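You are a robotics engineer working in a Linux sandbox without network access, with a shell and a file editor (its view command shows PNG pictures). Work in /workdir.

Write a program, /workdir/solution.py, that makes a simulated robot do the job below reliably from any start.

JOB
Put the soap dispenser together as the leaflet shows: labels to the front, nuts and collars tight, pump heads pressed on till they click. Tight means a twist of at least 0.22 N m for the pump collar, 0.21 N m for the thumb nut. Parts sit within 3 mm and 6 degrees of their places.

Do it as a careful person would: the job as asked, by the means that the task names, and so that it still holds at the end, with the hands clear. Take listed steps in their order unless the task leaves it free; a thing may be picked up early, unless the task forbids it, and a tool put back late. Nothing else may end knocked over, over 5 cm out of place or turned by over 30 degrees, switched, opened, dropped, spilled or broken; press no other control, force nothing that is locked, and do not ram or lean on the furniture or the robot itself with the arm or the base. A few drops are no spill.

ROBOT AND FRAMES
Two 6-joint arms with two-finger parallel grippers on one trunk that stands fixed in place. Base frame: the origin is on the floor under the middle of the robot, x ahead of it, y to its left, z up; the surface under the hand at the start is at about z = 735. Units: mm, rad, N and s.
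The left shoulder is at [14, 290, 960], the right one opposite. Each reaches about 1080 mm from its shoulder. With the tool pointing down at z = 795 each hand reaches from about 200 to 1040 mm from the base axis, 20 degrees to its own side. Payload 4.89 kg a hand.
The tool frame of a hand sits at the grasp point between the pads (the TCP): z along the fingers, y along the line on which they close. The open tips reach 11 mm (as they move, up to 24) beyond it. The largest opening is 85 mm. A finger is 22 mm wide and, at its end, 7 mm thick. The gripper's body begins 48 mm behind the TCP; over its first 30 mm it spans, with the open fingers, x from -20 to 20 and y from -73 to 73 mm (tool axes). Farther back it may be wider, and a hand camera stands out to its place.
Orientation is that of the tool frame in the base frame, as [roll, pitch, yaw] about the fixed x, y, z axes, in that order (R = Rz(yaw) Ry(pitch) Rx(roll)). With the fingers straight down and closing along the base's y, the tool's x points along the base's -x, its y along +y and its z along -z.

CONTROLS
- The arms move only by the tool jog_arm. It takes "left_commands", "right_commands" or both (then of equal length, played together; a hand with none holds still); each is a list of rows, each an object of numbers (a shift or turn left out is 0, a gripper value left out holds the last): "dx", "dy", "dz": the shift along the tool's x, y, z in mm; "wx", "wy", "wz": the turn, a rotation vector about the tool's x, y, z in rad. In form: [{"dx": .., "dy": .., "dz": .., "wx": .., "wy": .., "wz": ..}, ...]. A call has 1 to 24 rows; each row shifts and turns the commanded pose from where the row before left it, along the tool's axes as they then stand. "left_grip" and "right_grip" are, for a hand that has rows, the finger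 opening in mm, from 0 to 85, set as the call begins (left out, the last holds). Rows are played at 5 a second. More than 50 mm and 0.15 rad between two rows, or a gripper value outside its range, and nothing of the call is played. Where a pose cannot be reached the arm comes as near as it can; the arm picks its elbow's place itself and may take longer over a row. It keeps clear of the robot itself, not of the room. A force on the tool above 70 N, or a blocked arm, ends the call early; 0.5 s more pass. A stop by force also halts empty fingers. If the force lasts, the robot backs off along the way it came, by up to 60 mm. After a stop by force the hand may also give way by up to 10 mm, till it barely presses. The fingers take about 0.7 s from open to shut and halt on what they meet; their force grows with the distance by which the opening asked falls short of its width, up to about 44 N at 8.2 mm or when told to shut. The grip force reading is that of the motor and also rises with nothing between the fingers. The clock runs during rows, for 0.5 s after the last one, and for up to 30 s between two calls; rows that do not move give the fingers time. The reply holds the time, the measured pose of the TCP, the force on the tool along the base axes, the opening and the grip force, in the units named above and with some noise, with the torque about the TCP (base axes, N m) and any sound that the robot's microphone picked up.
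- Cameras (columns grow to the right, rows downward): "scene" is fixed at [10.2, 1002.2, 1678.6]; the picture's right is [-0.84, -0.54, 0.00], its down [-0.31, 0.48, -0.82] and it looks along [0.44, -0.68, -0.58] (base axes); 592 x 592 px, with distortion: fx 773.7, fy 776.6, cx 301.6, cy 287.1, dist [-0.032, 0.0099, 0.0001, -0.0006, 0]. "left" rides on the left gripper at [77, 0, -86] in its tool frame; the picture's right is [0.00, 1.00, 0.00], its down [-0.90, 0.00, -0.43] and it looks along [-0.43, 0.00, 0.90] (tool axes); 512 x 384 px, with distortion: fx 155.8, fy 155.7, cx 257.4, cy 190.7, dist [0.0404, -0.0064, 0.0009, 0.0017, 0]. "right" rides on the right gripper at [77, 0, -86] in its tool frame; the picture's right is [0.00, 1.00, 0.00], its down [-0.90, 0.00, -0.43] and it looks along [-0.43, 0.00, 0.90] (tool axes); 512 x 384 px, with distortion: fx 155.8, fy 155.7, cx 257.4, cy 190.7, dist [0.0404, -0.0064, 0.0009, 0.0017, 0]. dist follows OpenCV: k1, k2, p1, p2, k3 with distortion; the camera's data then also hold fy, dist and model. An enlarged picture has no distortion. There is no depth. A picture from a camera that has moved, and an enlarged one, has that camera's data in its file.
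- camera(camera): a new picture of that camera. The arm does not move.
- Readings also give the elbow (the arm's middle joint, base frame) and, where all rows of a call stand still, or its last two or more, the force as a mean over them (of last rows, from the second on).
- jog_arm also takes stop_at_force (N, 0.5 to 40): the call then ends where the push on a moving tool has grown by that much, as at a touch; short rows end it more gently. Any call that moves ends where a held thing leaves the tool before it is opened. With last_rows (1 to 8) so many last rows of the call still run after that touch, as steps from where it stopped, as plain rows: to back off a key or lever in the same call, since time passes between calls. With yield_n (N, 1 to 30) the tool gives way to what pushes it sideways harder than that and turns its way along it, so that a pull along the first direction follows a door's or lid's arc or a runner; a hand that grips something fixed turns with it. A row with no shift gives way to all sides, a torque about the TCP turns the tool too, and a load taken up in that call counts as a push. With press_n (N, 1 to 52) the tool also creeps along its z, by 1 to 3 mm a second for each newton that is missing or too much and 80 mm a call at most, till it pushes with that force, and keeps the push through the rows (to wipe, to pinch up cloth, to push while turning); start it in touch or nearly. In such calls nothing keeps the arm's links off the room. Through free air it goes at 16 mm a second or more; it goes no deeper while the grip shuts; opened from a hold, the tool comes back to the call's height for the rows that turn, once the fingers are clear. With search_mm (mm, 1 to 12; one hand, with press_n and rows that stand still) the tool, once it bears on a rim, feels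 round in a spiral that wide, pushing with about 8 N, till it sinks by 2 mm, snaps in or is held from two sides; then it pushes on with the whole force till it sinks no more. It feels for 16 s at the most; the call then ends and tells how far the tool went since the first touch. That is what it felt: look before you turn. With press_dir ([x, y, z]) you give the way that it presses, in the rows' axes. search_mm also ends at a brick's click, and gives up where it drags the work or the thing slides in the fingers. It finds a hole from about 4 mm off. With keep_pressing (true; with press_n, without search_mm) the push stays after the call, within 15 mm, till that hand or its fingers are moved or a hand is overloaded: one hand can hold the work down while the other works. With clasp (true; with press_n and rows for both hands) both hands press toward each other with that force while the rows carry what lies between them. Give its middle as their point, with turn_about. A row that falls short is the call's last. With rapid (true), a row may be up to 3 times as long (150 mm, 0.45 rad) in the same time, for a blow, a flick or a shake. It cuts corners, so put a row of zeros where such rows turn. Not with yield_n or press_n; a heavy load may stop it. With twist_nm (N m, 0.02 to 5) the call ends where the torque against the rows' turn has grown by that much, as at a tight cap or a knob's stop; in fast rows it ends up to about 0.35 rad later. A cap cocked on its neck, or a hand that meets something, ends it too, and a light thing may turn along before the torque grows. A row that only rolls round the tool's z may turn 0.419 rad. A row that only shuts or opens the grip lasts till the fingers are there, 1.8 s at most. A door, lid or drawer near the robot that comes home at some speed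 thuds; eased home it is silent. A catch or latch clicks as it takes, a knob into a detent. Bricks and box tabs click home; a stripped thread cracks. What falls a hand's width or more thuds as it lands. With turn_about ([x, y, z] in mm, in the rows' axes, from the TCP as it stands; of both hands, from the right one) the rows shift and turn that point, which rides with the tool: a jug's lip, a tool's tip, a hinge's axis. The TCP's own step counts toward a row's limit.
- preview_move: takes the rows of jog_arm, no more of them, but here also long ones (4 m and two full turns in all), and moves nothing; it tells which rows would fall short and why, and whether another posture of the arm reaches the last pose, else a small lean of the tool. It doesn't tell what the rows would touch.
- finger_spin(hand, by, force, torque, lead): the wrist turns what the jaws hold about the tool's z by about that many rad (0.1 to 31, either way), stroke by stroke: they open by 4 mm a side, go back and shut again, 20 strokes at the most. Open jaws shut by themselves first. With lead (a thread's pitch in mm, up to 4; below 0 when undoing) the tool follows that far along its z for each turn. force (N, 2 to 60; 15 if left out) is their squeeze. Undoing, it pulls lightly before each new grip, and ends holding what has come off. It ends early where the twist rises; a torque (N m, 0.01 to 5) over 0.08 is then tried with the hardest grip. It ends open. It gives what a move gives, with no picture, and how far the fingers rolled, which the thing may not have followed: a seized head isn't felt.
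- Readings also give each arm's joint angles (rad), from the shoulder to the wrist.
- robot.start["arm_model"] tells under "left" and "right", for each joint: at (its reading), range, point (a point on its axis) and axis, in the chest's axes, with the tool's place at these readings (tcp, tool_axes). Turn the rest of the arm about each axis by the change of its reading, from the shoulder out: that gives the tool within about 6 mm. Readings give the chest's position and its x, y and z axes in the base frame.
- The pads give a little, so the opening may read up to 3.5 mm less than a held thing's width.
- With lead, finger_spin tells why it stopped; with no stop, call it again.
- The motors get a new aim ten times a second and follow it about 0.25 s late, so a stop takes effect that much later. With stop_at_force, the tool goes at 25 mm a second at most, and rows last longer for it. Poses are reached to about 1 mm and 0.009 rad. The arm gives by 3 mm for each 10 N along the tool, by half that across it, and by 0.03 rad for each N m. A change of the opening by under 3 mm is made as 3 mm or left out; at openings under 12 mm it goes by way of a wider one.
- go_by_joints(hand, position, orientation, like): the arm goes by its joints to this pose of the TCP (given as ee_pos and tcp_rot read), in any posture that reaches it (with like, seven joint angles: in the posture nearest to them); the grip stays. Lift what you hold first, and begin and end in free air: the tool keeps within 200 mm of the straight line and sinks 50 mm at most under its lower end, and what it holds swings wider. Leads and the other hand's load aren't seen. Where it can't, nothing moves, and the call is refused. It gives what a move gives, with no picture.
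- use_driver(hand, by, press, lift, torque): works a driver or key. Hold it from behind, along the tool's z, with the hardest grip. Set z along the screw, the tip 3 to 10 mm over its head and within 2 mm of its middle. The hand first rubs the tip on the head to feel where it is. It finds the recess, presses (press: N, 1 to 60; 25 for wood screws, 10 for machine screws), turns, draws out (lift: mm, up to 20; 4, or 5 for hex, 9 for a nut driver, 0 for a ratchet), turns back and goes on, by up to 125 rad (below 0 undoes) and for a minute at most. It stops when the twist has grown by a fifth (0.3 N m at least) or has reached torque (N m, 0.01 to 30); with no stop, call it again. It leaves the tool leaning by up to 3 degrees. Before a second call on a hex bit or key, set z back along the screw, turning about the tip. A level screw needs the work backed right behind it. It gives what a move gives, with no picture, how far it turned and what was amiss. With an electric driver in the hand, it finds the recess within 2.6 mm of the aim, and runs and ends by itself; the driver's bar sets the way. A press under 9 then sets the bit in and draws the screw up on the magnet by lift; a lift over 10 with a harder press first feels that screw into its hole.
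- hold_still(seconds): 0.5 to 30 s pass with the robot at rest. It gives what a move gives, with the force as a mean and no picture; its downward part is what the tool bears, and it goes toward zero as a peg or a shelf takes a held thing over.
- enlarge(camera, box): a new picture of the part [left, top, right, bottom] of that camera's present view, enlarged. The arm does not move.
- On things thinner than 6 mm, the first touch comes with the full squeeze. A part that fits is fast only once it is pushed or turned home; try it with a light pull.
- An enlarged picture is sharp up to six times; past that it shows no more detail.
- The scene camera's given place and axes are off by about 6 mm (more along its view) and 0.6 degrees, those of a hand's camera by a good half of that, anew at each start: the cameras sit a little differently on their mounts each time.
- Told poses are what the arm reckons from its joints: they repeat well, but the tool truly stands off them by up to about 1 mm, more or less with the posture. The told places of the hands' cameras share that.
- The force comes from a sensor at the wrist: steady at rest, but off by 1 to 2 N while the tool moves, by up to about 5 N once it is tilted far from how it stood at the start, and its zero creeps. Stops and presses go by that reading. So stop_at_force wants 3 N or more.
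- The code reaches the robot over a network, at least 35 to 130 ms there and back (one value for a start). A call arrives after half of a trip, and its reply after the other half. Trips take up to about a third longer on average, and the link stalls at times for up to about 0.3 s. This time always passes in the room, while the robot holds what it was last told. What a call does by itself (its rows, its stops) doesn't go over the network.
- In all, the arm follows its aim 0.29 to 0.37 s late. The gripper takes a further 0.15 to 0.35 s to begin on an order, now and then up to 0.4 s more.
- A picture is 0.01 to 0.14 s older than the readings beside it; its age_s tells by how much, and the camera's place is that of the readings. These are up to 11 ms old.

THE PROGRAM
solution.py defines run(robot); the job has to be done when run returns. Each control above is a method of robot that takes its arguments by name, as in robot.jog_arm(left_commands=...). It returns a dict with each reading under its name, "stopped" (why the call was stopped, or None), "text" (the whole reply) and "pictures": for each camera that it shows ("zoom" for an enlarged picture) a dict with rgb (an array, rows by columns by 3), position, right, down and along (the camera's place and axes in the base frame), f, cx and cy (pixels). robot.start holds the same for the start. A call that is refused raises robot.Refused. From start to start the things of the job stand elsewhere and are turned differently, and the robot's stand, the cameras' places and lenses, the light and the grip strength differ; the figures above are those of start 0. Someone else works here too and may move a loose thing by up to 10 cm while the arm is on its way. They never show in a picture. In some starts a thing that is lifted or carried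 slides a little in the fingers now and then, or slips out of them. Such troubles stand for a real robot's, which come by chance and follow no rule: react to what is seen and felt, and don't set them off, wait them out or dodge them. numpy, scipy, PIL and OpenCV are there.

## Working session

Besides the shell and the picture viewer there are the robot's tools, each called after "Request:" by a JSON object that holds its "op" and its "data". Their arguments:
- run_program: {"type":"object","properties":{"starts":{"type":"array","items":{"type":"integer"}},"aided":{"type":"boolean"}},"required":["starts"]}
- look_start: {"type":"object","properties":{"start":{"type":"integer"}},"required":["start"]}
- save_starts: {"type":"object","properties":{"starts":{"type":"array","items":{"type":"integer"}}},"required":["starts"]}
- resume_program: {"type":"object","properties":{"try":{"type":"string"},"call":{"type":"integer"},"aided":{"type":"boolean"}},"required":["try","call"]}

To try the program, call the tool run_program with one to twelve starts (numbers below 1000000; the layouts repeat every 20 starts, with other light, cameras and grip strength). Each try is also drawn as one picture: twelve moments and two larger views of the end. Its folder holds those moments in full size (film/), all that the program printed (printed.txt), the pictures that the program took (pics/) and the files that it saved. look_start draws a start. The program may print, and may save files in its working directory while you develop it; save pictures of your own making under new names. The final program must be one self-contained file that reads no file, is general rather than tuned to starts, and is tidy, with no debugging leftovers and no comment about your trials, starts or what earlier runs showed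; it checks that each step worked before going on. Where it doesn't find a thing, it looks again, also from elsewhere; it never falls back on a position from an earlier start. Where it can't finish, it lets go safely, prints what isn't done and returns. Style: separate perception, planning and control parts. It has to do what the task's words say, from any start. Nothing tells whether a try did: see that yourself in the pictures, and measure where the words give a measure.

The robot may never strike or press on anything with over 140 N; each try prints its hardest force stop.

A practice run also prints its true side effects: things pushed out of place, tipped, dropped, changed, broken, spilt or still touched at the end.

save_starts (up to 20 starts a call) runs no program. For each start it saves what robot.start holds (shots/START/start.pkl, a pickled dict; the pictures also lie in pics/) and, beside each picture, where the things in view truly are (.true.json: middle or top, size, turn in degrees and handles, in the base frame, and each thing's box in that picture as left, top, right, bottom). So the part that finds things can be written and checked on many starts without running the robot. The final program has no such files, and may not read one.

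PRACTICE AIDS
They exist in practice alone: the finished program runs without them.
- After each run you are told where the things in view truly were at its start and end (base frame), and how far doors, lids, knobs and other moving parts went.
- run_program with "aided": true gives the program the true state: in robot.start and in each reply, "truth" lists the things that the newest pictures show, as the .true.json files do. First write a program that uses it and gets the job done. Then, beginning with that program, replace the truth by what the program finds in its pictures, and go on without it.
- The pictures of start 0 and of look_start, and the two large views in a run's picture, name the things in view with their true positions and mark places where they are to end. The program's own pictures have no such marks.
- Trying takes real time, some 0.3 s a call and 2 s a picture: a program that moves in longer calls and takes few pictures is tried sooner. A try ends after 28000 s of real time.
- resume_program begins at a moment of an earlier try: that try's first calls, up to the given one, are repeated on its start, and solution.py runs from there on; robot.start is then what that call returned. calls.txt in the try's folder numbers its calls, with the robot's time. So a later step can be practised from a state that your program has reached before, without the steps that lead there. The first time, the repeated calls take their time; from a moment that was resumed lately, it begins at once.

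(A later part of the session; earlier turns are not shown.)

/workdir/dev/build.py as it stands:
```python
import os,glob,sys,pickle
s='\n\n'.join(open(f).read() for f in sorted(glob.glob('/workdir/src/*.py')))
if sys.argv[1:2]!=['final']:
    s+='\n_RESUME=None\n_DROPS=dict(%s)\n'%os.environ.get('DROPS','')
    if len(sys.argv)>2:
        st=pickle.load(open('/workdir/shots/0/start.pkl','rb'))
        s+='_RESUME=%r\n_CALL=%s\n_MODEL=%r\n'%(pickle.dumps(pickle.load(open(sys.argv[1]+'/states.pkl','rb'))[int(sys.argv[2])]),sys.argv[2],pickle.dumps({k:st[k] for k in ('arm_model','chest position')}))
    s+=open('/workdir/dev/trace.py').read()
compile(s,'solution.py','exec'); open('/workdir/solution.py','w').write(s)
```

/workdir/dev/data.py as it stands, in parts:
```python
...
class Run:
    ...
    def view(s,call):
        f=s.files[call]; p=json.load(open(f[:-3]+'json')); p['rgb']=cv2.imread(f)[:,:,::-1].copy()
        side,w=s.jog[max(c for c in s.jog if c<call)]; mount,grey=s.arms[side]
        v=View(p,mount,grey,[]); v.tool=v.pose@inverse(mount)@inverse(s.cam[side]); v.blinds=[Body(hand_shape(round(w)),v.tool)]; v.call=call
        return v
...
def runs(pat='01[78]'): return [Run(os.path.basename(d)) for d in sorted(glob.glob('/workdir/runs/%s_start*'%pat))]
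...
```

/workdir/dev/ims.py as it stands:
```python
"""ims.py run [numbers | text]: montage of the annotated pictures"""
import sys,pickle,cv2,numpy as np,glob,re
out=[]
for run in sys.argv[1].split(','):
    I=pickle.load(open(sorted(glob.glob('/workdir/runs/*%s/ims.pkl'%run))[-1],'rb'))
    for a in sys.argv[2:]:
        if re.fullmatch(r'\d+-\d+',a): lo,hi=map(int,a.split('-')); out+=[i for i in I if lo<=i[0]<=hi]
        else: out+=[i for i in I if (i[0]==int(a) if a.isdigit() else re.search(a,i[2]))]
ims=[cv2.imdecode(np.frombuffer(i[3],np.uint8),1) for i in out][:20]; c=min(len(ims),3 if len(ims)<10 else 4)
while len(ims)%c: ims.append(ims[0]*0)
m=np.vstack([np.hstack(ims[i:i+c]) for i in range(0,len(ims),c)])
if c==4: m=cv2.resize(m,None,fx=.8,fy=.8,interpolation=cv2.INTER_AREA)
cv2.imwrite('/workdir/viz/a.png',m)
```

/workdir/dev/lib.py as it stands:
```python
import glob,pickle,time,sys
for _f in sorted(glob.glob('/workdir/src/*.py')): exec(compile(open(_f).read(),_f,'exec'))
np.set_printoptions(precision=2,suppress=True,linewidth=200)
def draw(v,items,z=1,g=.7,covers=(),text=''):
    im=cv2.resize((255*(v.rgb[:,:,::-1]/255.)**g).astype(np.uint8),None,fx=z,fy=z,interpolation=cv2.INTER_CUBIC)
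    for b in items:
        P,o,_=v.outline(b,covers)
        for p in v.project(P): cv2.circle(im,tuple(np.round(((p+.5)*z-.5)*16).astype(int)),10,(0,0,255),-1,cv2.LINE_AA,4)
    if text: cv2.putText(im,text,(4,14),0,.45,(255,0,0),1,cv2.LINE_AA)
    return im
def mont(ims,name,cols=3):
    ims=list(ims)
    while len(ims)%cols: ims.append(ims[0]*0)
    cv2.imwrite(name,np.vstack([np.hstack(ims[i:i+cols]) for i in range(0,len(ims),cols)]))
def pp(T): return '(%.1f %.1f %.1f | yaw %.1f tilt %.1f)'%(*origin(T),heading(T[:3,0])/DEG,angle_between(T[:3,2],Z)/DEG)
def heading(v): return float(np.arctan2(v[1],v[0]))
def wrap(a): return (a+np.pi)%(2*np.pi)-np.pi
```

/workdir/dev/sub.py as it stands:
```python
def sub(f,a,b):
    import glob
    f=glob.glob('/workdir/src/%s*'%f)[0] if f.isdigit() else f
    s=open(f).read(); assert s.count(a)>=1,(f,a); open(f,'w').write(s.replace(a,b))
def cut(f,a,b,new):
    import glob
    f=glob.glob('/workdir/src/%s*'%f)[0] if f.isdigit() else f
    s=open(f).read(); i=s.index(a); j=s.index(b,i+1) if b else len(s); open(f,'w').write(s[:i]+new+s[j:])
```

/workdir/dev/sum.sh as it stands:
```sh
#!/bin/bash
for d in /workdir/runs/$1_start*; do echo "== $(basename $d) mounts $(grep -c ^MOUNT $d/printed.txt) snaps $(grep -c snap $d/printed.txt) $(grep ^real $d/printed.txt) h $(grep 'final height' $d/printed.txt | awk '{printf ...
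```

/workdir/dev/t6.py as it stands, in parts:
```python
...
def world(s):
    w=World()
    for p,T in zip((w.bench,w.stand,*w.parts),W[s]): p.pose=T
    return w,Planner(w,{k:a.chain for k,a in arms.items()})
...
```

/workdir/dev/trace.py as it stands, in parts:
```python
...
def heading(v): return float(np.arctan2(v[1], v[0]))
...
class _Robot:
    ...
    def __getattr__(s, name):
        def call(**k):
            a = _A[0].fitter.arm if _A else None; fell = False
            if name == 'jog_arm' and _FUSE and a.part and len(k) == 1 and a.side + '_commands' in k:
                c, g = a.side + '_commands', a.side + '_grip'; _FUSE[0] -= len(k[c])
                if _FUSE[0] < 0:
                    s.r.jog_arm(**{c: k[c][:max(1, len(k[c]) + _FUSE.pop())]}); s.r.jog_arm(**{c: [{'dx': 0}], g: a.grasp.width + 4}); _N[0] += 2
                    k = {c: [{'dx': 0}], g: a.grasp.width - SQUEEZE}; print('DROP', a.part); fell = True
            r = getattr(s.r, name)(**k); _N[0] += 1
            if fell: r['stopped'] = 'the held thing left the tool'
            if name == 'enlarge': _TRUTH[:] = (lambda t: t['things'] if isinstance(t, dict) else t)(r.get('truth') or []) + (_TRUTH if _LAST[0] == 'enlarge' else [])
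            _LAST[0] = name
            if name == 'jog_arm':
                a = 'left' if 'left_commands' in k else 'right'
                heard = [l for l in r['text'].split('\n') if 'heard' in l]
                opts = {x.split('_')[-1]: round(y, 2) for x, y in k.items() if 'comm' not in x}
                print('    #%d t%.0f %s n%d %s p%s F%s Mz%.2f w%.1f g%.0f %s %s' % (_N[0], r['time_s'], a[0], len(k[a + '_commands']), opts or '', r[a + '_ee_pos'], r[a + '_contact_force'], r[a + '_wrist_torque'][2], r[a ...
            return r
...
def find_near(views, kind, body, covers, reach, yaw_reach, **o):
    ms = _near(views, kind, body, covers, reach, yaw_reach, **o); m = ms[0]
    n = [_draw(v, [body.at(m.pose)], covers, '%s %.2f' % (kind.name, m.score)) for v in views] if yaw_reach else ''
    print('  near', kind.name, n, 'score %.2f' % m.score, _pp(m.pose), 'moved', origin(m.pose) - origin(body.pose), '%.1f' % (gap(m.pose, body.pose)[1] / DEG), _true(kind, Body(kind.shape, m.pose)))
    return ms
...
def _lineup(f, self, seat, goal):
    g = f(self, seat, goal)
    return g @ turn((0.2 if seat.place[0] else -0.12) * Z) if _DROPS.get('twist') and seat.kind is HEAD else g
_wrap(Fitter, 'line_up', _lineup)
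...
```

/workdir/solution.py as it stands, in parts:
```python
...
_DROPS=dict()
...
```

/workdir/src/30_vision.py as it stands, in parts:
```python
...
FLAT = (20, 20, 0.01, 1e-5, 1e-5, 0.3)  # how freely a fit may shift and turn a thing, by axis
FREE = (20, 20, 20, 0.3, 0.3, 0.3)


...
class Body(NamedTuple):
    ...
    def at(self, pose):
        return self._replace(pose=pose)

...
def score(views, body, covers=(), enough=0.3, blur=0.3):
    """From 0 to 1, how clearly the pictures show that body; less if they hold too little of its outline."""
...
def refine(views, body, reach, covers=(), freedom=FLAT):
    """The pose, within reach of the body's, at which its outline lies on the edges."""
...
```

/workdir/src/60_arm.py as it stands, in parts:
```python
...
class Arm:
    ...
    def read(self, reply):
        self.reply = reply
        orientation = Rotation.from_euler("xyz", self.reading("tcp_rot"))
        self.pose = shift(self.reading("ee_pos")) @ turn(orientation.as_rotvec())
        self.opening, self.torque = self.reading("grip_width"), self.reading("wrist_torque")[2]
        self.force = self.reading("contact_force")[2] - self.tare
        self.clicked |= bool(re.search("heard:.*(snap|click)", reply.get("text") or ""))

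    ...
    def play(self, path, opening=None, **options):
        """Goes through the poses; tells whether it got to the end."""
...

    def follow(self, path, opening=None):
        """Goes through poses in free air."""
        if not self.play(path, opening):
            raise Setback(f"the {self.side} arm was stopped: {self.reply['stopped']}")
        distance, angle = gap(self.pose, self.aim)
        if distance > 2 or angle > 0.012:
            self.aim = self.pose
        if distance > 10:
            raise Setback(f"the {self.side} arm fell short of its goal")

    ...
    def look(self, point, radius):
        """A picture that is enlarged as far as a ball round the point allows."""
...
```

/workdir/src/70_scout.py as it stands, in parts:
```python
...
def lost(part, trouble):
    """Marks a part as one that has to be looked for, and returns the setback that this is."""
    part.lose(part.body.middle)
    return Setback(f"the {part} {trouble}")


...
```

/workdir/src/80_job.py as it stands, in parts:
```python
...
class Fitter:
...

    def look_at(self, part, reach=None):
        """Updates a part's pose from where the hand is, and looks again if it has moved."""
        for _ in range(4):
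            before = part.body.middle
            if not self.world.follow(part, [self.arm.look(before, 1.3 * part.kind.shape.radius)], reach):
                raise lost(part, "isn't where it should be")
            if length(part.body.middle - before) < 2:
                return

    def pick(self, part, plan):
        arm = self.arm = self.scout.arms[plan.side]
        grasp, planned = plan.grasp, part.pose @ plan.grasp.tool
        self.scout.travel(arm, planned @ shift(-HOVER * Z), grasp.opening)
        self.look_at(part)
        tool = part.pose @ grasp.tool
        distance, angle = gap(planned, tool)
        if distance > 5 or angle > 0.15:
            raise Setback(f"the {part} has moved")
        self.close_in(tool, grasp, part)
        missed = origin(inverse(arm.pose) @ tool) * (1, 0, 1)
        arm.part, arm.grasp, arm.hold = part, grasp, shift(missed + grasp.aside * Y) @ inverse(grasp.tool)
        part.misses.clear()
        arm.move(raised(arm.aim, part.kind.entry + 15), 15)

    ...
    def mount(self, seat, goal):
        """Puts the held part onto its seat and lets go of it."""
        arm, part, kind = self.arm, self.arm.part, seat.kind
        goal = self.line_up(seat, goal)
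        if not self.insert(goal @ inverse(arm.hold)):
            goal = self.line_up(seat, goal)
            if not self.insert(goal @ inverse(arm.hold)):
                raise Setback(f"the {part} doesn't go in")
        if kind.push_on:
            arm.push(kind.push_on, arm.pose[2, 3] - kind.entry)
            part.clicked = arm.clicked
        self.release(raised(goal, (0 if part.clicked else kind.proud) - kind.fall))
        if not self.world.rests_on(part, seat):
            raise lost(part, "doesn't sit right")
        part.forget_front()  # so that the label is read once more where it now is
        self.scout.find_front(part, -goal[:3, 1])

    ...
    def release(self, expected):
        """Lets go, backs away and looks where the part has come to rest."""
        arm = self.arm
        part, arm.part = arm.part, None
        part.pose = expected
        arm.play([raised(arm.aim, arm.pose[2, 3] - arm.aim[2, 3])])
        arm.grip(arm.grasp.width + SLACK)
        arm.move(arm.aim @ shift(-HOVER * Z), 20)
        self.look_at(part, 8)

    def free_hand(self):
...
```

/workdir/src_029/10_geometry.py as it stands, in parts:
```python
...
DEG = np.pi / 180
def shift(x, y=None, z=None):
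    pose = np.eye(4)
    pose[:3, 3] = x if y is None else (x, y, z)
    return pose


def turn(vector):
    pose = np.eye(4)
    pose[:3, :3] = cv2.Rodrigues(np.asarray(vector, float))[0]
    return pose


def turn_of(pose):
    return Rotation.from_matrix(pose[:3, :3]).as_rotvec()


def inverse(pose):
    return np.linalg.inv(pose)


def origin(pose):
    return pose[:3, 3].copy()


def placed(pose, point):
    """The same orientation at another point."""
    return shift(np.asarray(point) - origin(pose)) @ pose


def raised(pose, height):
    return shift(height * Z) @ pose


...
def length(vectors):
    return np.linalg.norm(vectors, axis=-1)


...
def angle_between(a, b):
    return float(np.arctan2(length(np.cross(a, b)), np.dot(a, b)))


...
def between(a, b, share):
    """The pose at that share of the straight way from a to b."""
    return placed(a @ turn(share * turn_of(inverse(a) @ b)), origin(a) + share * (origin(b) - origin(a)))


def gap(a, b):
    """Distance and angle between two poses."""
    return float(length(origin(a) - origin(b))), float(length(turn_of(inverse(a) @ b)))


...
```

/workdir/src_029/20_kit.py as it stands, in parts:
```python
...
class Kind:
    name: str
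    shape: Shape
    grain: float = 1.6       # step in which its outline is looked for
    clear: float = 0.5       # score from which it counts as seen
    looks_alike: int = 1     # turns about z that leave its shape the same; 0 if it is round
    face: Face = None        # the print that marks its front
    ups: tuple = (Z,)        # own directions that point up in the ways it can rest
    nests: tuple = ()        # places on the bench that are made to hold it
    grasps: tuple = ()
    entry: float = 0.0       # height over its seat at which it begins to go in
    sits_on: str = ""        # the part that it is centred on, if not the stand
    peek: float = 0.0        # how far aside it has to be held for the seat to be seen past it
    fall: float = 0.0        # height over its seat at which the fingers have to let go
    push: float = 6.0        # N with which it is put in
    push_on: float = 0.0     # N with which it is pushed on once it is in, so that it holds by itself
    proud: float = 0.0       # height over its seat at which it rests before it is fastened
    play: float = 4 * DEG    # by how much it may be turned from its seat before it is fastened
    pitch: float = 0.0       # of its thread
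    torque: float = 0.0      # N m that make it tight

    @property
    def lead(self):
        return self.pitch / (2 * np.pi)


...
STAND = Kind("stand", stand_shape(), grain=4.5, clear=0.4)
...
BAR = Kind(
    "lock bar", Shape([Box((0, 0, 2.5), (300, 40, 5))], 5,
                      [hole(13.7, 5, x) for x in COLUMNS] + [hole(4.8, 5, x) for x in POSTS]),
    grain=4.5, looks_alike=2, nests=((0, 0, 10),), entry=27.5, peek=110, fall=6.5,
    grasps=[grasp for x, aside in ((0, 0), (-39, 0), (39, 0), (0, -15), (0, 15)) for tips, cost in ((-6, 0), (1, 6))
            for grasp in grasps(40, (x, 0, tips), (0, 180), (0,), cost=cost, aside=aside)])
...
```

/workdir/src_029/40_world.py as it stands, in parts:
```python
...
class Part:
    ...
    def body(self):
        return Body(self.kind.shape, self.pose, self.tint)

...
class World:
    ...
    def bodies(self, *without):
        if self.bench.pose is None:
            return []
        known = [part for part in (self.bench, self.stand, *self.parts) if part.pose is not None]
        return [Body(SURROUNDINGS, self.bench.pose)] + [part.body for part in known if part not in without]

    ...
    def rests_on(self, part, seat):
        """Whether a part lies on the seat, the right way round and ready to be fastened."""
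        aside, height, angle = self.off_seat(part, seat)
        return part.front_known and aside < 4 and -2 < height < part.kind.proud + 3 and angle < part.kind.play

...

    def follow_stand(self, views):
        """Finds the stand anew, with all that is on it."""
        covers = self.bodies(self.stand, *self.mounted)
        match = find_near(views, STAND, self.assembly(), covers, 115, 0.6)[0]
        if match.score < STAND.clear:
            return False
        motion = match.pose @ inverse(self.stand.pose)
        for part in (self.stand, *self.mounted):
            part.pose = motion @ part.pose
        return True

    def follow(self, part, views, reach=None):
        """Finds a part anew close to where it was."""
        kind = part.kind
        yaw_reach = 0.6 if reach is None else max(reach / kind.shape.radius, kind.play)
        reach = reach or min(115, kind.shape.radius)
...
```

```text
.........................................................................................................................................................................................................................................................................................................................................................................................................................................................................................................................................................................................................................................................................................................................................................................................................................................................................................................................................................................................................................................................................................................................................................................................................................................................................................................................................................................................................................................................................................................................................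..........................................................................................................................................................................................................................................................................................................................................................................................................................................................................................................................................................................................................................................................................................................................................................................................................................................................................................................................................................................................................................................................

start 319: the program ran to its end; ended at 1371 s after 721 calls; force stops 0; side effects: none; picture: runs/030_start319/film.png
truly, at the start (base frame, mm): dispenser stand middle [764.0, 77.0, 816.0], turned -93.0 degrees; green dispenser bottle middle [844.0, 366.0, 813.0], turned 178.0 degrees; dip pump middle [792.0, -150.0, 828.0], turned -93.0 degrees; green name tag middle [605.0, -290.0, 764.0], turned -93.0 degrees; orange dispenser bottle middle [855.0, 456.0, 813.0], turned 176.0 degrees; dip pump middle [788.0, -225.0, 828.0], turned -93.0 degrees; orange name tag middle [613.0, -141.0, 764.0], turned -93.0 degrees; purple dispenser bottle middle [810.0, 288.0, 813.0], turned -93.0 degrees; dip pump middle [785.0, -300.0, 828.0], turned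 -93.0 degrees; purple name tag middle [609.0, -216.0, 764.0], turned -93.0 degrees; lock bar middle [624.0, 84.0, 759.0], turned -93.0 degrees; pump collar middle [707.0, 369.0, 757.0], turned 115.0 degrees; pump head middle [692.0, -145.0, 758.0], turned -93.0 degrees; pump collar middle [729.0, 462.0, 757.0], turned -93.0 degrees; pump head middle [688.0, -220.0, 758.0], turned -93.0 degrees; pump collar middle [704.0, 307.0, 757.0], turned 9.0 degrees
truly, at the end (base frame, mm): dispenser stand middle [764.0, 77.0, 816.0], turned -93.0 degrees; green dispenser bottle middle [773.0, 154.0, 825.0], turned -93.0 degrees; dip pump middle [773.0, 154.0, 851.0], turned -57.0 degrees; green name tag middle [735.0, 156.0, 776.0], turned -93.0 degrees; orange dispenser bottle middle [769.0, 76.0, 825.0], turned -94.0 degrees; dip pump middle [769.0, 76.0, 851.0], turned -77.0 degrees; orange name tag middle [731.0, 79.0, 776.0], turned -93.0 degrees; purple dispenser bottle middle [766.0, -1.0, 825.0], turned -93.0 degrees; dip pump middle [766.0, -2.0, 851.0], turned -64.0 degrees; purple name tag middle [727.0, 1.0, 776.0], turned -93.0 degrees; lock bar middle [769.0, 76.0, 867.0], turned -93.0 degrees; pump collar middle [769.0, 76.0, 888.0], turned 90.0 degrees; pump head middle [758.0, 155.0, 927.0], turned -93.0 degrees; pump collar middle [766.0, -1.0, 888.0], turned -162.0 degrees; pump head middle [754.0, 77.0, 927.0], turned -93.0 degrees; pump collar middle [773.0, 154.0, 888.0], turned -99.0 degrees
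................................................................................................................................................................................................................................................................................................................................................................................................................................................................................................................................................................................................................................................................................................................................................................................................................................................................................................................................................................................................................................................................................................................................................................................................................................................................................................................................................................................................................................................................................................................................................................................................................................................................................................................................................................................................................................................................................................................................................................................................................................................................................................................................................................................................................................................................................................................................................................................................................................................................................................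...................................................................................................
```

```bash
cd /workdir && bash dev/sum.sh 030 170 6; python3 dev/brief.py 030 300; n=$(grep -n "^PICK.*lock bar" runs/030_start315/printed.txt | head -1 | cut -d: -f1); sed -n "$n,$((n+45))p" runs/030_start315/printed.txt | cut -c1-165
```

```text
== 030_start304 mounts 18 snaps 3 real 1890 h 0.08 0.07 0.06 0.07 0.03  T 0.35 0.34 0.57 0.49 0.33 
504:Trying again: the pump collar isn't where it should be.
== 030_start305 mounts 18 snaps 3 real 1785 h 0.05 0.05 0.07 0.06 0.06  T 0.35 0.35 0.51 0.45 0.43 
== 030_start306 mounts 18 snaps 3 real 1764 h 0.07 0.03 0.03 0.06 0.00  T 0.31 0.33 0.36 0.42 0.46 
== 030_start310 mounts 19 snaps 3 real 1980 h 0.05 0.08 0.00 0.02 0.07  T 0.31 0.33 0.42 0.39 0.42 
78:Trying again: the orange name tag slipped out of the fingers.
== 030_start312 mounts 18 snaps 3 real 1926 h 0.01 0.01 0.08 0.07 0.06  T 0.37 0.33 0.53 0.44 0.44 
== 030_start313 mounts 18 snaps 3 real 1912 h 0.07 0.06 0.06 0.06 0.07  T 0.31 0.35 0.42 0.52 0.35 
== 030_start315 mounts 28 snaps 0 real 4544 h 1.08  T 0.38 
370:Trying again: the thumb nut doesn't go in.
2434:Giving up: a step keeps going wrong.
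2449:Not done: the left thumb nut.
2450:Not done: the left dip pump.
2451:Not done: the middle dip pump.
2452:Not done: the right dip pump.
== 030_start316 mounts 18 snaps 3 real 1940 h 0.04 0.00 0.00 0.07 0.00  T 0.33 0.38 0.37 0.49 0.38 
== 030_start317 mounts 18 snaps 3 real 1924 h 0.03 0.07 0.06 0.03 0.07  T 0.33 0.32 0.49 0.43 0.49 
== 030_start319 mounts 19 snaps 3 real 1985 h 0.08 0.08 0.06 0.04 0.01  T 0.34 0.38 0.41 0.49 0.36 
219:Trying again: the lock bar slipped out of the fingers.
== 030_start304 [.77 t0 e-1] [.80 t0 e-1] pM.. p <col isn't where it should @504> S [.72 t0 e-1] pM.. p M
== 030_start305 [.54 t0 e-1] pM.. p M
== 030_start306 pM.. p M
== 030_start310 pM.. S [.86 t0 e-1] pM.. p M
== 030_start312 pM.. p set p set pM.. p M
== 030_start313 pM.. p set pM.. p M
== 030_start315 pM.. p set p set pM.. <nut doesn't go in@370> set pM.. <nut doesn't go in@543> set p M <nut doesn't go in@648> set p M <nut doesn't go in@753> set p M <nut doesn't go in@858> set p M <nut doesn't go in@963> set p M <nut doesn't go in@1068> set p M <nut doesn't go in@1173> set p M <nut doesn't go in@
== 030_start316 pM.. p M
== 030_start317 pM.. p M
== 030_start319 [.59 t0 e-1] pM.. S [.89 t0 e-1] p S [.90 t0 e-1] pM.. p M
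PICK #217 lock bar right w40 tilt 0 real 534
    #218 t396 l n14  p[329.3, 343.7, 1080.9] F[0.2, -1.0, 0.2] Mz-0.01 w85.3 g0  
    #219 t402 r n24 {'grip': 52.0} p[574.2, 72.7, 866.1] F[0.3, 0.2, -0.2] Mz0.00 w51.7 g0  
    #220 t403 r n1 {'grip': 52.0} p[574.4, 71.8, 822.9] F[0.4, 0.4, 0.2] Mz0.00 w51.7 g0  
  near lock bar [48] score 0.70 (575.5 71.5 757.0 yaw -92.6 tilt 0.0) moved [-0.15  0.25 -0.  ] 0.1 
    #222 t404 r n2  p[574.3, 72.6, 813.6] F[-0.1, -0.4, 0.1] Mz-0.01 w51.7 g0  
    #223 t405 r n1  p[575.6, 71.6, 812.5] F[0.2, -0.2, 0.0] Mz0.02 w51.7 g0  
    #224 t408 r n9 {'force': 8} p[576.1, 71.3, 773.5] F[0.1, 0.1, 0.1] Mz0.01 w51.7 g0  
    #225 t409 r n1 {'grip': 30.0} p[576.0, 71.3, 773.5] F[0.0, -0.2, 0.1] Mz0.00 w40.1 g39  
    #226 t410 r n3  p[575.8, 71.1, 816.0] F[0.2, 0.1, -2.1] Mz-0.03 w40.1 g38  
MOUNT #226 ('lock bar', (0, 0, 117.7)) (720.3 64.4 871.2 yaw -92.3 tilt 0.0) real 546
    #227 t412 r n7  p[608.6, 65.4, 965.9] F[0.0, -0.2, -1.8] Mz-0.02 w40.1 g38  
  inhand lock bar 49 score 0.80 was 0.79 [ 0.  -0.  -0.4] spin 0.0 
  near stand [50, 51] score 0.56 (721.0 64.5 747.0 yaw -93.1 tilt 0.0) moved [0.65 0.09 0.  ] 0.9 
    #231 t416 r n4  p[721.8, 63.9, 964.3] F[-0.4, -0.4, -1.8] Mz0.00 w40.1 g38  
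    #232 t417 r n4  p[721.2, 64.5, 919.2] F[-0.1, -0.3, -1.3] Mz0.00 w40.1 g38  
    #233 t418 r n1  p[721.2, 64.5, 919.2] F[-0.1, -0.3, -1.3] Mz0.00 w40.1 g38  
    #234 t421 r n12 {'force': 6.0} p[721.1, 64.0, 891.0] F[0.2, -0.2, 0.7] Mz0.10 w40.1 g39 STOP the force on the tool changed by as much as was as 
    #235 t422 r n1  p[721.1, 64.0, 891.0] F[0.9, -0.3, 0.0] Mz0.09 w40.1 g38  
    #236 t423 r n1 {'grip': 52.0} p[721.1, 64.0, 891.0] F[0.4, -0.4, -0.1] Mz-0.01 w52.0 g0  
    #237 t424 r n3  p[721.2, 64.0, 941.0] F[0.3, -0.4, -0.7] Mz-0.02 w52.0 g0  
  near lock bar [52] score 0.52 (719.7 63.6 864.7 yaw -92.6 tilt 0.0) moved [-1.32 -0.93  0.  ] 0.5 
PICK #238 thumb nut left w28 tilt 0 real 568
    #239 t432 r n23  p[330.4, -344.0, 1080.3] F[0.2, 0.5, -0.5] Mz-0.02 w52.0 g0  
    #240 t436 l n13 {'grip': 40.0} p[586.1, 324.5, 823.8] F[0.4, 0.0, 0.7] Mz-0.01 w40.5 g0  
  near thumb nut [53] score 0.77 (587.6 325.7 747.0 yaw 0.0 tilt 0.0) moved [-0.13  0.67  0.  ] 0.0 
    #242 t437 l n2  p[586.2, 324.5, 813.2] F[0.3, -0.3, 0.3] Mz0.00 w40.5 g0  
    #243 t438 l n1  p[587.6, 326.4, 813.2] F[-0.3, -0.5, 0.0] Mz-0.03 w40.5 g0  
    #244 t440 l n9 {'force': 8} p[588.0, 326.4, 774.3] F[-0.2, 0.0, 0.5] Mz-0.01 w40.5 g0  
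    #245 t442 l n1 {'grip': 18.0} p[588.0, 326.4, 774.4] F[0.1, 0.3, 0.8] Mz0.00 w27.9 g36  
    #246 t443 l n3  p[587.3, 326.5, 804.1] F[0.8, -0.6, -1.0] Mz-0.03 w27.9 g36  
MOUNT #246 ('thumb nut', (-135, 0, 122.7)) (728.3 199.3 869.7 yaw -63.1 tilt 0.0) real 581
    #247 t447 l n15  p[727.1, 197.3, 962.7] F[0.0, 0.3, -1.3] Mz-0.01 w27.9 g36  
  inhand thumb nut 54 score 0.69 was 0.69 [0. 0. 0.] spin 0.0 
  near stand [55, 56] score 0.48 (721.3 63.8 747.0 yaw -92.4 tilt 0.0) moved [ 0.33 -0.68 -0.  ] 0.7 
    #251 t449 l n1  p[727.6, 198.6, 962.5] F[-0.2, -0.6, -1.2] Mz-0.01 w27.9 g36  
    #252 t451 l n4  p[727.7, 198.5, 917.6] F[-0.7, -0.3, 2.3] Mz0.00 w27.9 g36  
    #253 t452 l n1  p[727.8, 198.5, 917.6] F[-0.6, -0.5, 4.4] Mz0.00 w27.9 g36  
    #254 t453 l n5 {'force': 6.0} p[727.9, 198.1, 916.7] F[0.8, -0.3, 1.3] Mz-0.01 w27.9 g36 STOP the force on the tool changed by as much as was as 
    #255 t454 l n2  p[727.9, 198.0, 918.5] F[0.1, -0.6, -0.8] Mz-0.01 w27.9 g35  
    #256 t455 l n6 {'force': 9.0} p[728.0, 198.2, 916.7] F[0.5, -0.1, 1.2] Mz-0.01 w27.9 g36 STOP the force on the tool changed by as much as was as 
    #257 t456 l n2  p[726.7, 197.6, 918.0] F[0.2, 0.0, -1.6] Mz-0.01 w27.9 g36  
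    #258 t458 l n6 {'force': 9.0} p[727.1, 197.7, 916.6] F[0.6, -0.4, 0.9] Mz-0.01 w27.9 g36 STOP the force on the tool changed by as much as was as 
    #259 t459 l n2  p[726.5, 197.4, 917.7] F[0.2, -0.6, -1.1] Mz-0.01 w27.9 g36  
    #260 t460 l n6 {'force': 9.0} p[727.0, 197.3, 916.8] F[-0.1, -0.1, 0.7] Mz-0.02 w27.9 g36 STOP the force on the tool changed by as much as was as 
    #261 t461 l n2  p[727.5, 198.1, 917.4] F[-0.3, -0.2, -0.9] Mz-0.02 w27.9 g36  
```

```bash
cd /workdir && python3 dev/ims.py 030_start315 49-52 55 56; grep -h "near stand" runs/030_start315/printed.txt | head -9 | cut -c1-130; for d in runs/027_start* runs/030_start*; do grep -A12 "^MOUNT.*lock bar" $d/printed.txt | tail -12| awk -v d=$d '/near stand/{s=$NF; split($0,a,"moved"); s=a[2]} /force.: 6/{f=$0; sub(/.*p\[/,"",f); sub(/ w4.*/,"",f)} /near lock/{b=$6} END{print substr(d,6), substr(s,1,26), f, b}'; done
```

```text
  near stand [5, 6] score 0.58 (720.4 64.7 747.0 yaw -92.7 tilt 0.0) moved [-0.82  0.31 -0.  ] 0.3 
  near stand [10, 11] score 0.64 (721.2 64.3 747.0 yaw -92.4 tilt 0.0) moved [ 0.8  -0.38  0.  ] 0.3 
  near stand [15, 16] score 0.61 (720.7 65.0 747.0 yaw -92.6 tilt 0.0) moved [-0.52  0.74  0.  ] 0.2 
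  near stand [29, 30] score 0.62 (721.0 64.5 747.0 yaw -92.4 tilt 0.0) moved [ 0.3  -0.59  0.  ] 0.2 
  near stand [36, 37] score 0.58 (721.0 64.4 747.0 yaw -92.4 tilt 0.0) moved [ 0.01 -0.04  0.  ] 0.0 
  near stand [44, 45] score 0.64 (720.3 64.4 747.0 yaw -92.3 tilt 0.0) moved [-0.65 -0.02  0.  ] 0.1 
  near stand [50, 51] score 0.56 (721.0 64.5 747.0 yaw -93.1 tilt 0.0) moved [0.65 0.09 0.  ] 0.9 
  near stand [55, 56] score 0.48 (721.3 63.8 747.0 yaw -92.4 tilt 0.0) moved [ 0.33 -0.68 -0.  ] 0.7 
  near stand [58, 59] score 0.47 (721.2 63.4 747.0 yaw -92.4 tilt 0.0) moved [-0.17 -0.36  0.  ] 0.0 
027_start200  [-0.09 -0.01  0.  ] 0.0 T 663.8, -78.2, 886.8] F[0.0, 0.0, -2.2] Mz-0.01 0.91
027_start201  [ 0.59 -0.66  0.  ] 0.2 T 745.5, 27.5, 887.2] F[-0.6, -0.3, 1.1] Mz0.01 0.86
027_start202  [0.18 0.46 0.  ] 0.0 TRUE 680.3, 18.5, 886.6] F[-0.6, 0.2, 3.0] Mz-0.01 0.92
027_start203  [ 0.4  -0.47  0.  ] 0.1 T 667.2, -9.6, 886.7] F[-0.4, -0.3, 1.7] Mz0.02 0.92
027_start207  [0.51 0.59 0.  ] 0.1 TRUE 700.3, -24.9, 887.3] F[0.4, -0.9, 2.0] Mz0.01 w39.9 g40   0.92
027_start208  [1.04 0.36 0.  ] 0.2 TRUE 698.2, 59.2, 886.2] F[-0.2, -0.1, -1.3] Mz0.05 0.85
027_start209  [0.31 0.76 0.  ] 0.2 TRUE 713.9, 50.2, 887.2] F[-0.3, 0.3, 0.8] Mz0.05 0.83
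027_start211  [-0.41 -0.26  0.  ] 0.2 T 690.8, 21.6, 886.5] F[0.3, -0.2, 0.3] Mz-0.01 w39.9 g33   0.86
027_start214  [ 0.02 -0.32  0.  ] 0.2 T 797.9, 137.2, 887.1] F[0.3, 0.2, 0.3] Mz0.00 0.91
027_start218  [-0.19 -0.09  0.  ] 0.2 T 728.5, -79.4, 887.3] F[0.3, 0.5, 3.0] Mz-0.04 0.88
030_start304  [-0.05  0.22  0.  ] 0.1  703.6, 38.4, 886.9] F[0.0, -0.3, -0.5] Mz0.03 0.83
030_start305  [0.19 0.23 0.  ] 0.1  696.0, -13.4, 886.4] F[0.3, 0.2, 1.3] Mz0.01 0.90
030_start306  [ 0.04 -0.1   0.  ] 0.1  682.5, -25.1, 886.6] F[0.1, 0.5, 2.3] Mz0.01 0.92
030_start310  [-0.08 -0.93 -0.  ] 0.4  666.2, -18.6, 901.0] F[0.2, -0.5, -1.6] Mz0.00 
030_start312  [-0.65 -0.2   0.  ] 0.2  664.7, 14.5, 886.5] F[-0.1, 0.1, 0.1] Mz0.00 w39.9 g41   0.87
030_start313  [1.19 0.19 0.  ] 0.0  698.5, 14.9, 887.4] F[-0.6, -1.1, 1.9] Mz-0.06 0.85
030_start315  [0.65 0.09 0.  ] 0.9  721.1, 64.0, 891.0] F[0.2, -0.2, 0.7] Mz0.10 0.52
030_start316  [0.31 0.46 0.  ] 0.1  735.6, 21.1, 886.2] F[-0.2, 0.3, 0.6] Mz0.00 w39.9 g44   0.90
030_start317  [-0.23 -0.45  0.  ] 0.3  685.1, 2.8, 885.9] F[0.2, 1.3, 0.8] Mz0.03 0.85
030_start319  [ 0.39 -0.07  0.  ] 0.0  769.3, 76.0, 886.4] F[0.3, -0.4, 0.8] Mz0.02 0.88
```

View /workdir/viz/a.png

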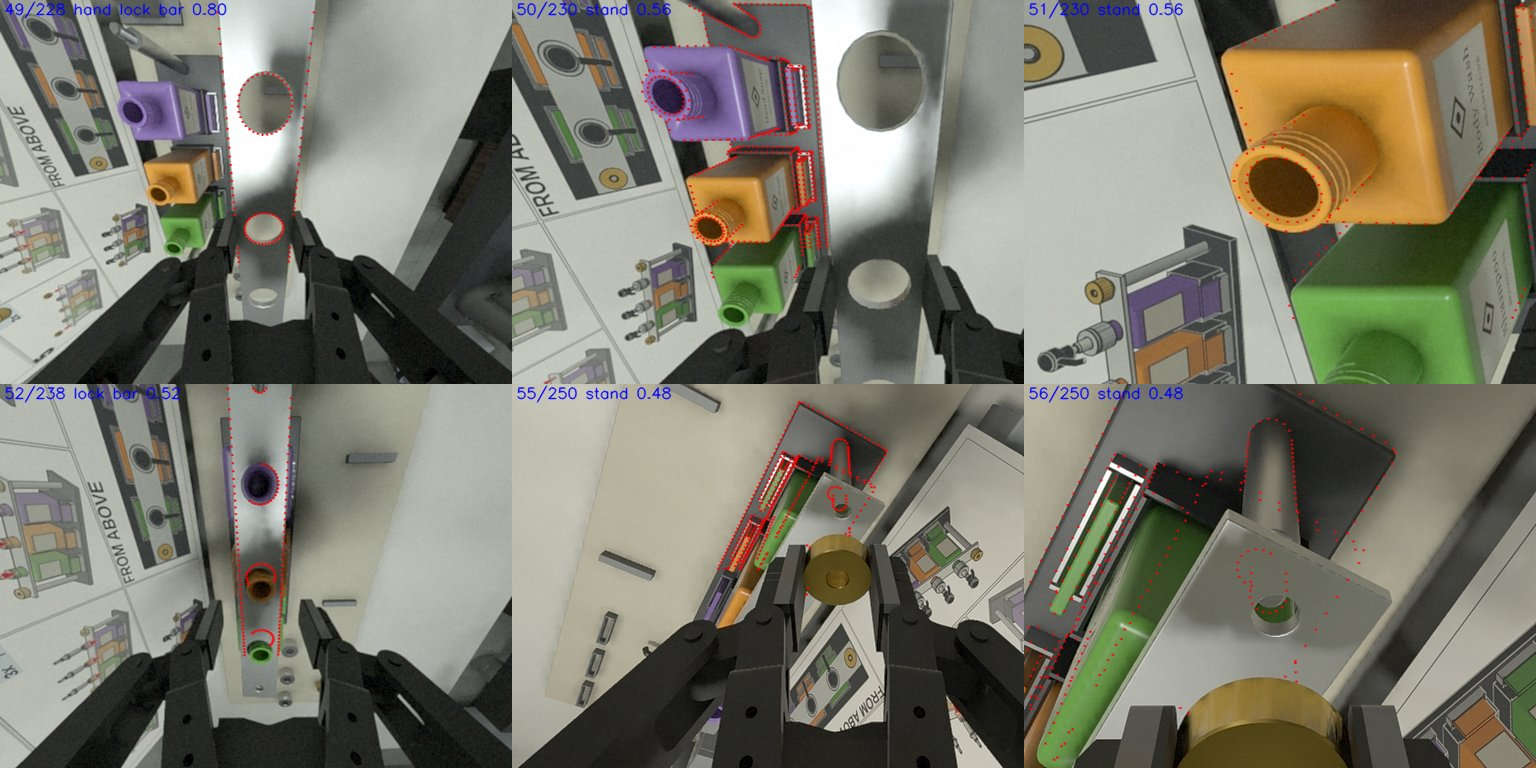

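```bash
cd /workdir && cat > dev/t36.py <<'EOF'
exec(open('/workdir/dev/data.py').read())
rows=[];S={}
for r in runs('02[57]')+runs('030'):
    ys=[];ib=None;bar=None;cur=None
    for i,l in enumerate(r.lines):
        m=re.match(r"MOUNT #(\d+) \('(.*?)'.* yaw (\S+)",l)
        if m: cur=m[2]
        if l.startswith(('PICK','SCREW','PRESS','SEARCH','SET_D')): cur=None
        if m and cur=='lock bar': ib=len(ys); c0=int(m[1]); y0=float(m[3])
        m=re.match(r'  near stand \S+ \S+ score \S+ \((\S+) (\S+) \S+ yaw (\S+)',l)
        if m: ys.append([float(x) for x in m.groups()])
        m=re.match(r'  near (.*?) \[\d+\] score (\S+) \((\S+) (\S+) \S+ yaw (\S+)',l)
        if m and m[1]==cur:
            S.setdefault(cur,[]).append(float(m[2]))
            if cur=='lock bar': bar=[float(x) for x in m.groups()[2:]]
    if ib is None or ib>=len(ys): continue
    ys=np.array(ys); med=np.median(ys[max(ib-6,0):ib+7],0); v=r.view(min(c for c in r.files if c>c0))
    sm=ys[0,2]
    for y in ys[1:ib+1,2]: sm+=.3*(y-sm)
    rows.append([*(ys[ib]-med),sm-med[2],(heading(v.tool[:3,0])/DEG-y0+90)%180-90,angle_between(v.tool[:3,2],-Z)/DEG,*(np.array(bar[:2])-ys[ib,:2]),(bar[2]-med[2]+90)%180-90])
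rows=np.array(rows); print('dx dy dyaw smooth | toolyaw tilt | bar dx dy dyaw'); print(rows.mean(0),rows.std(0),abs(rows).max(0),sep='\n')
for k,s in S.items(): print(k,len(s),np.sort(s)[:8],np.median(s))
EOF
python3 dev/t36.py
```

```text
dx dy dyaw smooth | toolyaw tilt | bar dx dy dyaw
[ 0.06  0.03 -0.06 -0.04  0.02  0.2  -0.11 -0.01 -0.02]
[0.48 0.35 0.2  0.06 0.21 0.1  0.48 0.35 0.18]
[1.5  0.9  0.6  0.14 0.51 0.42 1.3  0.9  0.4 ]
name tag 83 [0.55 0.63 0.66 0.67 0.68 0.69 0.69 0.69] 0.76
bottle 148 [0.44 0.47 0.47 0.48 0.48 0.48 0.48 0.48] 0.72
lock bar 27 [0.52 0.83 0.83 0.83 0.85 0.85 0.85 0.86] 0.88
thumb nut 53 [0.71 0.72 0.72 0.72 0.72 0.72 0.72 0.73] 0.77
dip pump 78 [0.47 0.49 0.52 0.53 0.53 0.54 0.54 0.54] 0.605
pump collar 78 [0.53 0.55 0.55 0.55 0.56 0.56 0.56 0.56] 0.62
pump head 76 [0.52 0.61 0.62 0.64 0.64 0.64 0.67 0.67] 0.76
```

```bash
cd /workdir && cat >> dev/t36.py <<'EOF'
for k in (0,.3,.5,.7,1): e=rows[:,6:8]+(1-k)*rows[:,:2]; print(k,e.std(0),abs(e).max(0))
EOF
python3 dev/t36.py | tail -5; grep -n "trim" src/*.py | cut -c1-150
```

```text
0 [0.75 0.44] [2.4 1. ]
0.3 [0.64 0.38] [1.95 0.91]
0.5 [0.58 0.36] [1.65 0.85]
0.7 [0.53 0.34] [1.35 0.87]
1 [0.48 0.35] [1.3 0.9]
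src/60_arm.py:82:        """Gets ready for an approach: goes to a pose and trims out what it misses it by. Returns that trim."""
src/60_arm.py:84:        trim = shift(origin(goal) - origin(self.pose))
src/60_arm.py:85:        self.play([trim @ self.aim])
src/80_job.py:46:        trim = arm.settle(start @ shift(-(HOVER - 10) * Z))
src/80_job.py:47:        arm.feel(trim @ start, 6, 5)
src/80_job.py:48:        arm.feel(trim @ end, 6, 3)
src/80_job.py:79:        trim = arm.settle(tool @ shift(-(HOVER - 10) * Z))
src/80_job.py:80:        if not arm.feel(trim @ tool, 8, 5) or gap(arm.pose, tool)[0] < 2:
src/80_job.py:139:        trim = arm.settle(raised(seated, height))
src/80_job.py:141:            aim = shift(nudge) @ trim @ seated
src/80_job.py:157:        trim = arm.settle(raised(tool, kind.entry + 3))
src/80_job.py:158:        arm.feel(trim @ raised(tool, -4), 4)
src/80_job.py:268:        trim = arm.settle(raised(tool, 10))
src/80_job.py:271:        arm.feel(trim @ raised(tool, -8), 10, 2)
```

```bash
cd /workdir && cat > /tmp/e.py <<'EOF'
exec(open('/workdir/dev/sub.py').read())
sub('30','''FREE = (20, 20, 20, 0.3, 0.3, 0.3)
''','''UNTURNED = (20, 20, 0.01, 1e-5, 1e-5, 1e-5)
FREE = (20, 20, 20, 0.3, 0.3, 0.3)
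''')
cut('40','    def follow_stand','    def follow(','''    def follow_stand(self, views):
        """Finds the stand anew, with all that is on it. Small changes of its heading are averaged out."""
        assembly, covers = self.assembly(), self.bodies(self.stand, *self.mounted)
        sureness, pose = find_near(views, STAND, assembly, covers, 115, 0.6)[0]
        if sureness < STAND.clear:
            return False
        distance, angle = gap(pose, assembly.pose)
        if distance < 4 and angle < 1.2 * DEG:
            steadied = placed(between(assembly.pose, pose, 0.3), origin(pose))
            pose = refine(views, assembly.at(steadied), STAND.grain, covers, UNTURNED)
        for part in (self.stand, *self.mounted):
            part.pose = pose @ inverse(assembly.pose) @ part.pose
        return True

''')
sub('60','''        trim = shift(origin(goal) - origin(self.pose))
        self.play([trim @ self.aim])
''','''        yaw = turn_of(goal @ inverse(self.pose)) * Z
        self.play([placed(turn(yaw) @ self.aim, origin(self.aim) + origin(goal) - origin(self.pose))])
''')
sub('20','''    looks_alike: int = 1 ''','''    snug: float = 0.0        # score that its outline has to reach on its seat
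    looks_alike: int = 1 ''')
sub('20','grain=4.5, looks_alike=2,','grain=4.5, snug=0.7, looks_alike=2,')
cut('80','    def look_at','    def pick','''    def look_at(self, part, reach=None):
        """Updates a part's pose from where the hand is, and looks again if it has moved. Returns the last view."""
        for _ in range(4):
            before = part.body.middle
            view = self.arm.look(before, 1.3 * part.kind.shape.radius)
            if not self.world.follow(part, [view], reach):
                raise lost(part, "isn't where it should be")
            if length(part.body.middle - before) < 2:
                break
        return view

''')
sub('80','''        self.release(raised(goal, (0 if part.clicked else kind.proud) - kind.fall))
        if not self.world.rests_on(part, seat):''','''        view = self.release(raised(goal, (0 if part.clicked else kind.proud) - kind.fall))
        if not self.world.rests_on(part, seat) or score([view], part.body, self.world.bodies(part)) < kind.snug:''')
sub('80','''        self.look_at(part, 8)
''','''        return self.look_at(part, 8)
''')
sub('80','"""Lets go, backs away and looks where the part has come to rest."""','"""Lets go, backs away and looks where the part has come to rest. Returns that view."""')
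sub('dev/trace.py',"    return g @ turn((0.2","    if seat.kind is BAR and _DROPS.get('skew', 0) > 0: _DROPS['skew'] -= 1; e = 135 * (-1) ** _DROPS['skew']; return g @ shift(e * X) @ turn(0.009 * Z) @ shift(-e * X)\n    return g @ turn((0.2")
sub('dev/trace.py',"p%s F%s Mz%.2f w%.1f g%.0f %s %s' % (","p%s F%s Mz%.2f w%.1f g%.0f y%.1f %s %s' % (")
sub('dev/trace.py',"r[a + '_gripper_force'], ('STOP '","r[a + '_gripper_force'], r[a + '_tcp_rot'][2] / DEG, ('STOP '")
EOF
python3 /tmp/e.py; DROPS="skew=3,steps=4" python3 dev/build.py runs/030_start315 217
```

```text
(no output)
```

Request:
{"op": "resume_program", "data": {"try": "030_start315", "call": 217, "aided": true}}

```text
start 315: the program ran to its end; ended at 683 s after 163 calls; force stops 0; side effects: none; picture: runs/031_start315/film.png
truly, at the start (base frame, mm): dispenser stand middle [716.0, 65.0, 816.0], turned -93.0 degrees; green dispenser bottle middle [907.0, 452.0, 762.0], turned -13.0 degrees; dip pump middle [746.0, -161.0, 828.0], turned -93.0 degrees; green name tag middle [559.0, -303.0, 764.0], turned -93.0 degrees; orange dispenser bottle middle [546.0, 482.0, 813.0], turned -68.0 degrees; dip pump middle [742.0, -236.0, 828.0], turned -93.0 degrees; orange name tag middle [566.0, -153.0, 764.0], turned -93.0 degrees; purple dispenser bottle middle [749.0, 274.0, 813.0], turned 92.0 degrees; dip pump middle [739.0, -311.0, 828.0], turned -93.0 degrees; purple name tag middle [562.0, -228.0, 764.0], turned -93.0 degrees; lock bar middle [576.0, 71.0, 759.0], turned -93.0 degrees; pump collar middle [674.0, 365.0, 757.0], turned -93.0 degrees; pump head middle [645.0, -157.0, 758.0], turned -93.0 degrees; pump collar middle [678.0, 450.0, 757.0], turned -93.0 degrees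; pump head middle [642.0, -232.0, 758.0], turned -93.0 degrees; pump collar middle [670.0, 280.0, 757.0], turned -93.0 degrees
truly, at the end (base frame, mm): dispenser stand middle [716.0, 65.0, 816.0], turned -93.0 degrees; green dispenser bottle middle [725.0, 142.0, 825.0], turned -93.0 degrees; dip pump middle [746.0, -162.0, 828.0], turned -93.0 degrees; green name tag middle [686.0, 144.0, 776.0], turned -93.0 degrees; orange dispenser bottle middle [720.0, 65.0, 825.0], turned -93.0 degrees; dip pump middle [742.0, -237.0, 828.0], turned -93.0 degrees; orange name tag middle [683.0, 66.0, 776.0], turned -93.0 degrees; purple dispenser bottle middle [718.0, -14.0, 825.0], turned -92.0 degrees; dip pump middle [739.0, -311.0, 828.0], turned -93.0 degrees; purple name tag middle [679.0, -12.0, 776.0], turned -93.0 degrees; lock bar middle [720.0, 65.0, 867.0], turned -93.0 degrees; pump collar middle [674.0, 365.0, 757.0], turned -93.0 degrees; pump head middle [645.0, -157.0, 758.0], turned -93.0 degrees; pump collar middle [678.0, 450.0, 757.0], turned -93.0 degrees; pump head middle [642.0, -232.0, 758.0], turned -93.0 degrees; pump collar middle [670.0, 280.0, 757.0], turned -93.0 degrees
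................................................................................................................................................................................................................................................................................................................................................................................................................................................................................................................................................................................................................................................................................................................................................................................................................................................................................................................................................................................................................................................................................................................................................................................................................................................................................................................................................................................................................................................................................................................................................................................................................................................................................................................................................................................................................................................................................................................................................................................................................................................................................................................................................................................................................................................................................................................................................................................................................................................................................................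...................................................................................................
```

```bash
cd /workdir && awk '/^PICK.*nut/{exit} {print}' runs/031_start315/printed.txt | sed 's/STOP the force.*/STOP/' | grep -v "grip': 85" | cut -c1-215
```

```text
PICK #219 lock bar right w40 tilt 0 real 285
    #220 t396 l n14  p[330.0, 344.3, 1078.6] F[-0.3, -0.9, 0.1] Mz-0.01 w85.3 g0 y179.8  
    #221 t402 r n24 {'grip': 52.0} p[575.7, 70.5, 865.8] F[0.2, 0.1, -0.1] Mz0.00 w51.7 g0 y-92.6  
    #222 t403 r n1 {'grip': 52.0} p[576.2, 70.9, 823.6] F[0.1, -0.1, 0.2] Mz-0.02 w51.7 g0 y-92.6  
  near lock bar [1] score 0.68 (575.6 71.2 757.0 yaw -92.6 tilt 0.0) moved [-0.03 -0.07 -0.  ] 0.0 TRUE d[ 0.37 -0.2  -0.5 ] yaw -93.0 tilt 0
    #224 t404 r n2  p[575.9, 70.9, 813.2] F[0.0, -0.5, 0.1] Mz-0.01 w51.7 g0 y-92.6  
    #225 t405 r n1  p[575.9, 70.9, 813.3] F[0.1, -0.5, 0.0] Mz-0.01 w51.7 g0 y-92.6  
    #226 t408 r n9 {'force': 8} p[576.1, 71.2, 774.3] F[0.4, 0.1, 0.0] Mz0.01 w51.7 g0 y-92.6  
    #227 t409 r n1 {'grip': 30.0} p[576.1, 71.2, 774.3] F[0.2, 0.1, 0.3] Mz0.02 w40.1 g39 y-92.6  
    #228 t410 r n3  p[576.0, 71.1, 816.6] F[0.0, 0.0, -2.4] Mz-0.04 w40.1 g38 y-92.6  
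MOUNT #228 ('lock bar', (0, 0, 117.7)) (720.3 64.4 871.2 yaw -92.3 tilt 0.0) real 299
    #229 t413 r n8  p[610.9, 63.8, 966.4] F[-0.1, 0.2, -1.8] Mz0.00 w40.1 g38 y-92.6  
  inhand lock bar 2 score 0.81 was 0.81 [0. 0. 0.] spin 0.0 TRUE d[0.11 0.25 0.4 ] yaw -93.0 tilt 0
  near stand [3, 4] score 0.58 (721.1 64.5 747.0 yaw -93.2 tilt 0.0) moved [0.79 0.08 0.  ] 0.9 TRUE d[-0.15  0.24 -0.  ] yaw -93.0 tilt 0
    #233 t416 r n4  p[719.8, 63.5, 967.2] F[-0.2, -0.3, -1.6] Mz0.01 w40.1 g39 y-92.1  
    #234 t418 r n4  p[720.2, 63.8, 920.9] F[-0.2, -0.1, -1.4] Mz0.00 w40.1 g39 y-92.1  
    #235 t418 r n1  p[719.8, 64.7, 920.3] F[0.2, 0.1, -1.6] Mz-0.01 w40.1 g38 y-92.1  
    #236 t421 r n12 {'force': 6.0} p[720.2, 64.6, 886.6] F[1.5, -0.2, -1.2] Mz-0.21 w40.1 g38 y-92.1  
    #237 t422 r n1  p[719.7, 64.2, 887.0] F[1.9, 0.2, -2.0] Mz-0.27 w40.1 g38 y-92.3  
    #238 t424 r n1 {'grip': 52.0} p[719.4, 65.1, 887.3] F[0.5, -0.2, -0.2] Mz-0.01 w52.0 g0 y-91.8  
    #239 t425 r n3  p[719.5, 65.1, 937.1] F[0.2, 0.0, -0.9] Mz-0.02 w52.0 g0 y-91.8  
  near lock bar [5] score 0.86 (719.9 64.7 864.7 yaw -92.7 tilt 0.0) moved [0.22 0.19 0.  ] 0.6 TRUE d[ 0.14  0.3  -0.2 ] yaw -93.0 tilt 0
```

```bash
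cd /workdir && sed -i 's/turn(0.009 \* Z)/turn(-0.012 * Z)/' dev/trace.py && DROPS="skew=3,steps=3" python3 dev/build.py runs/030_start315 217
```

```text
(no output)
```

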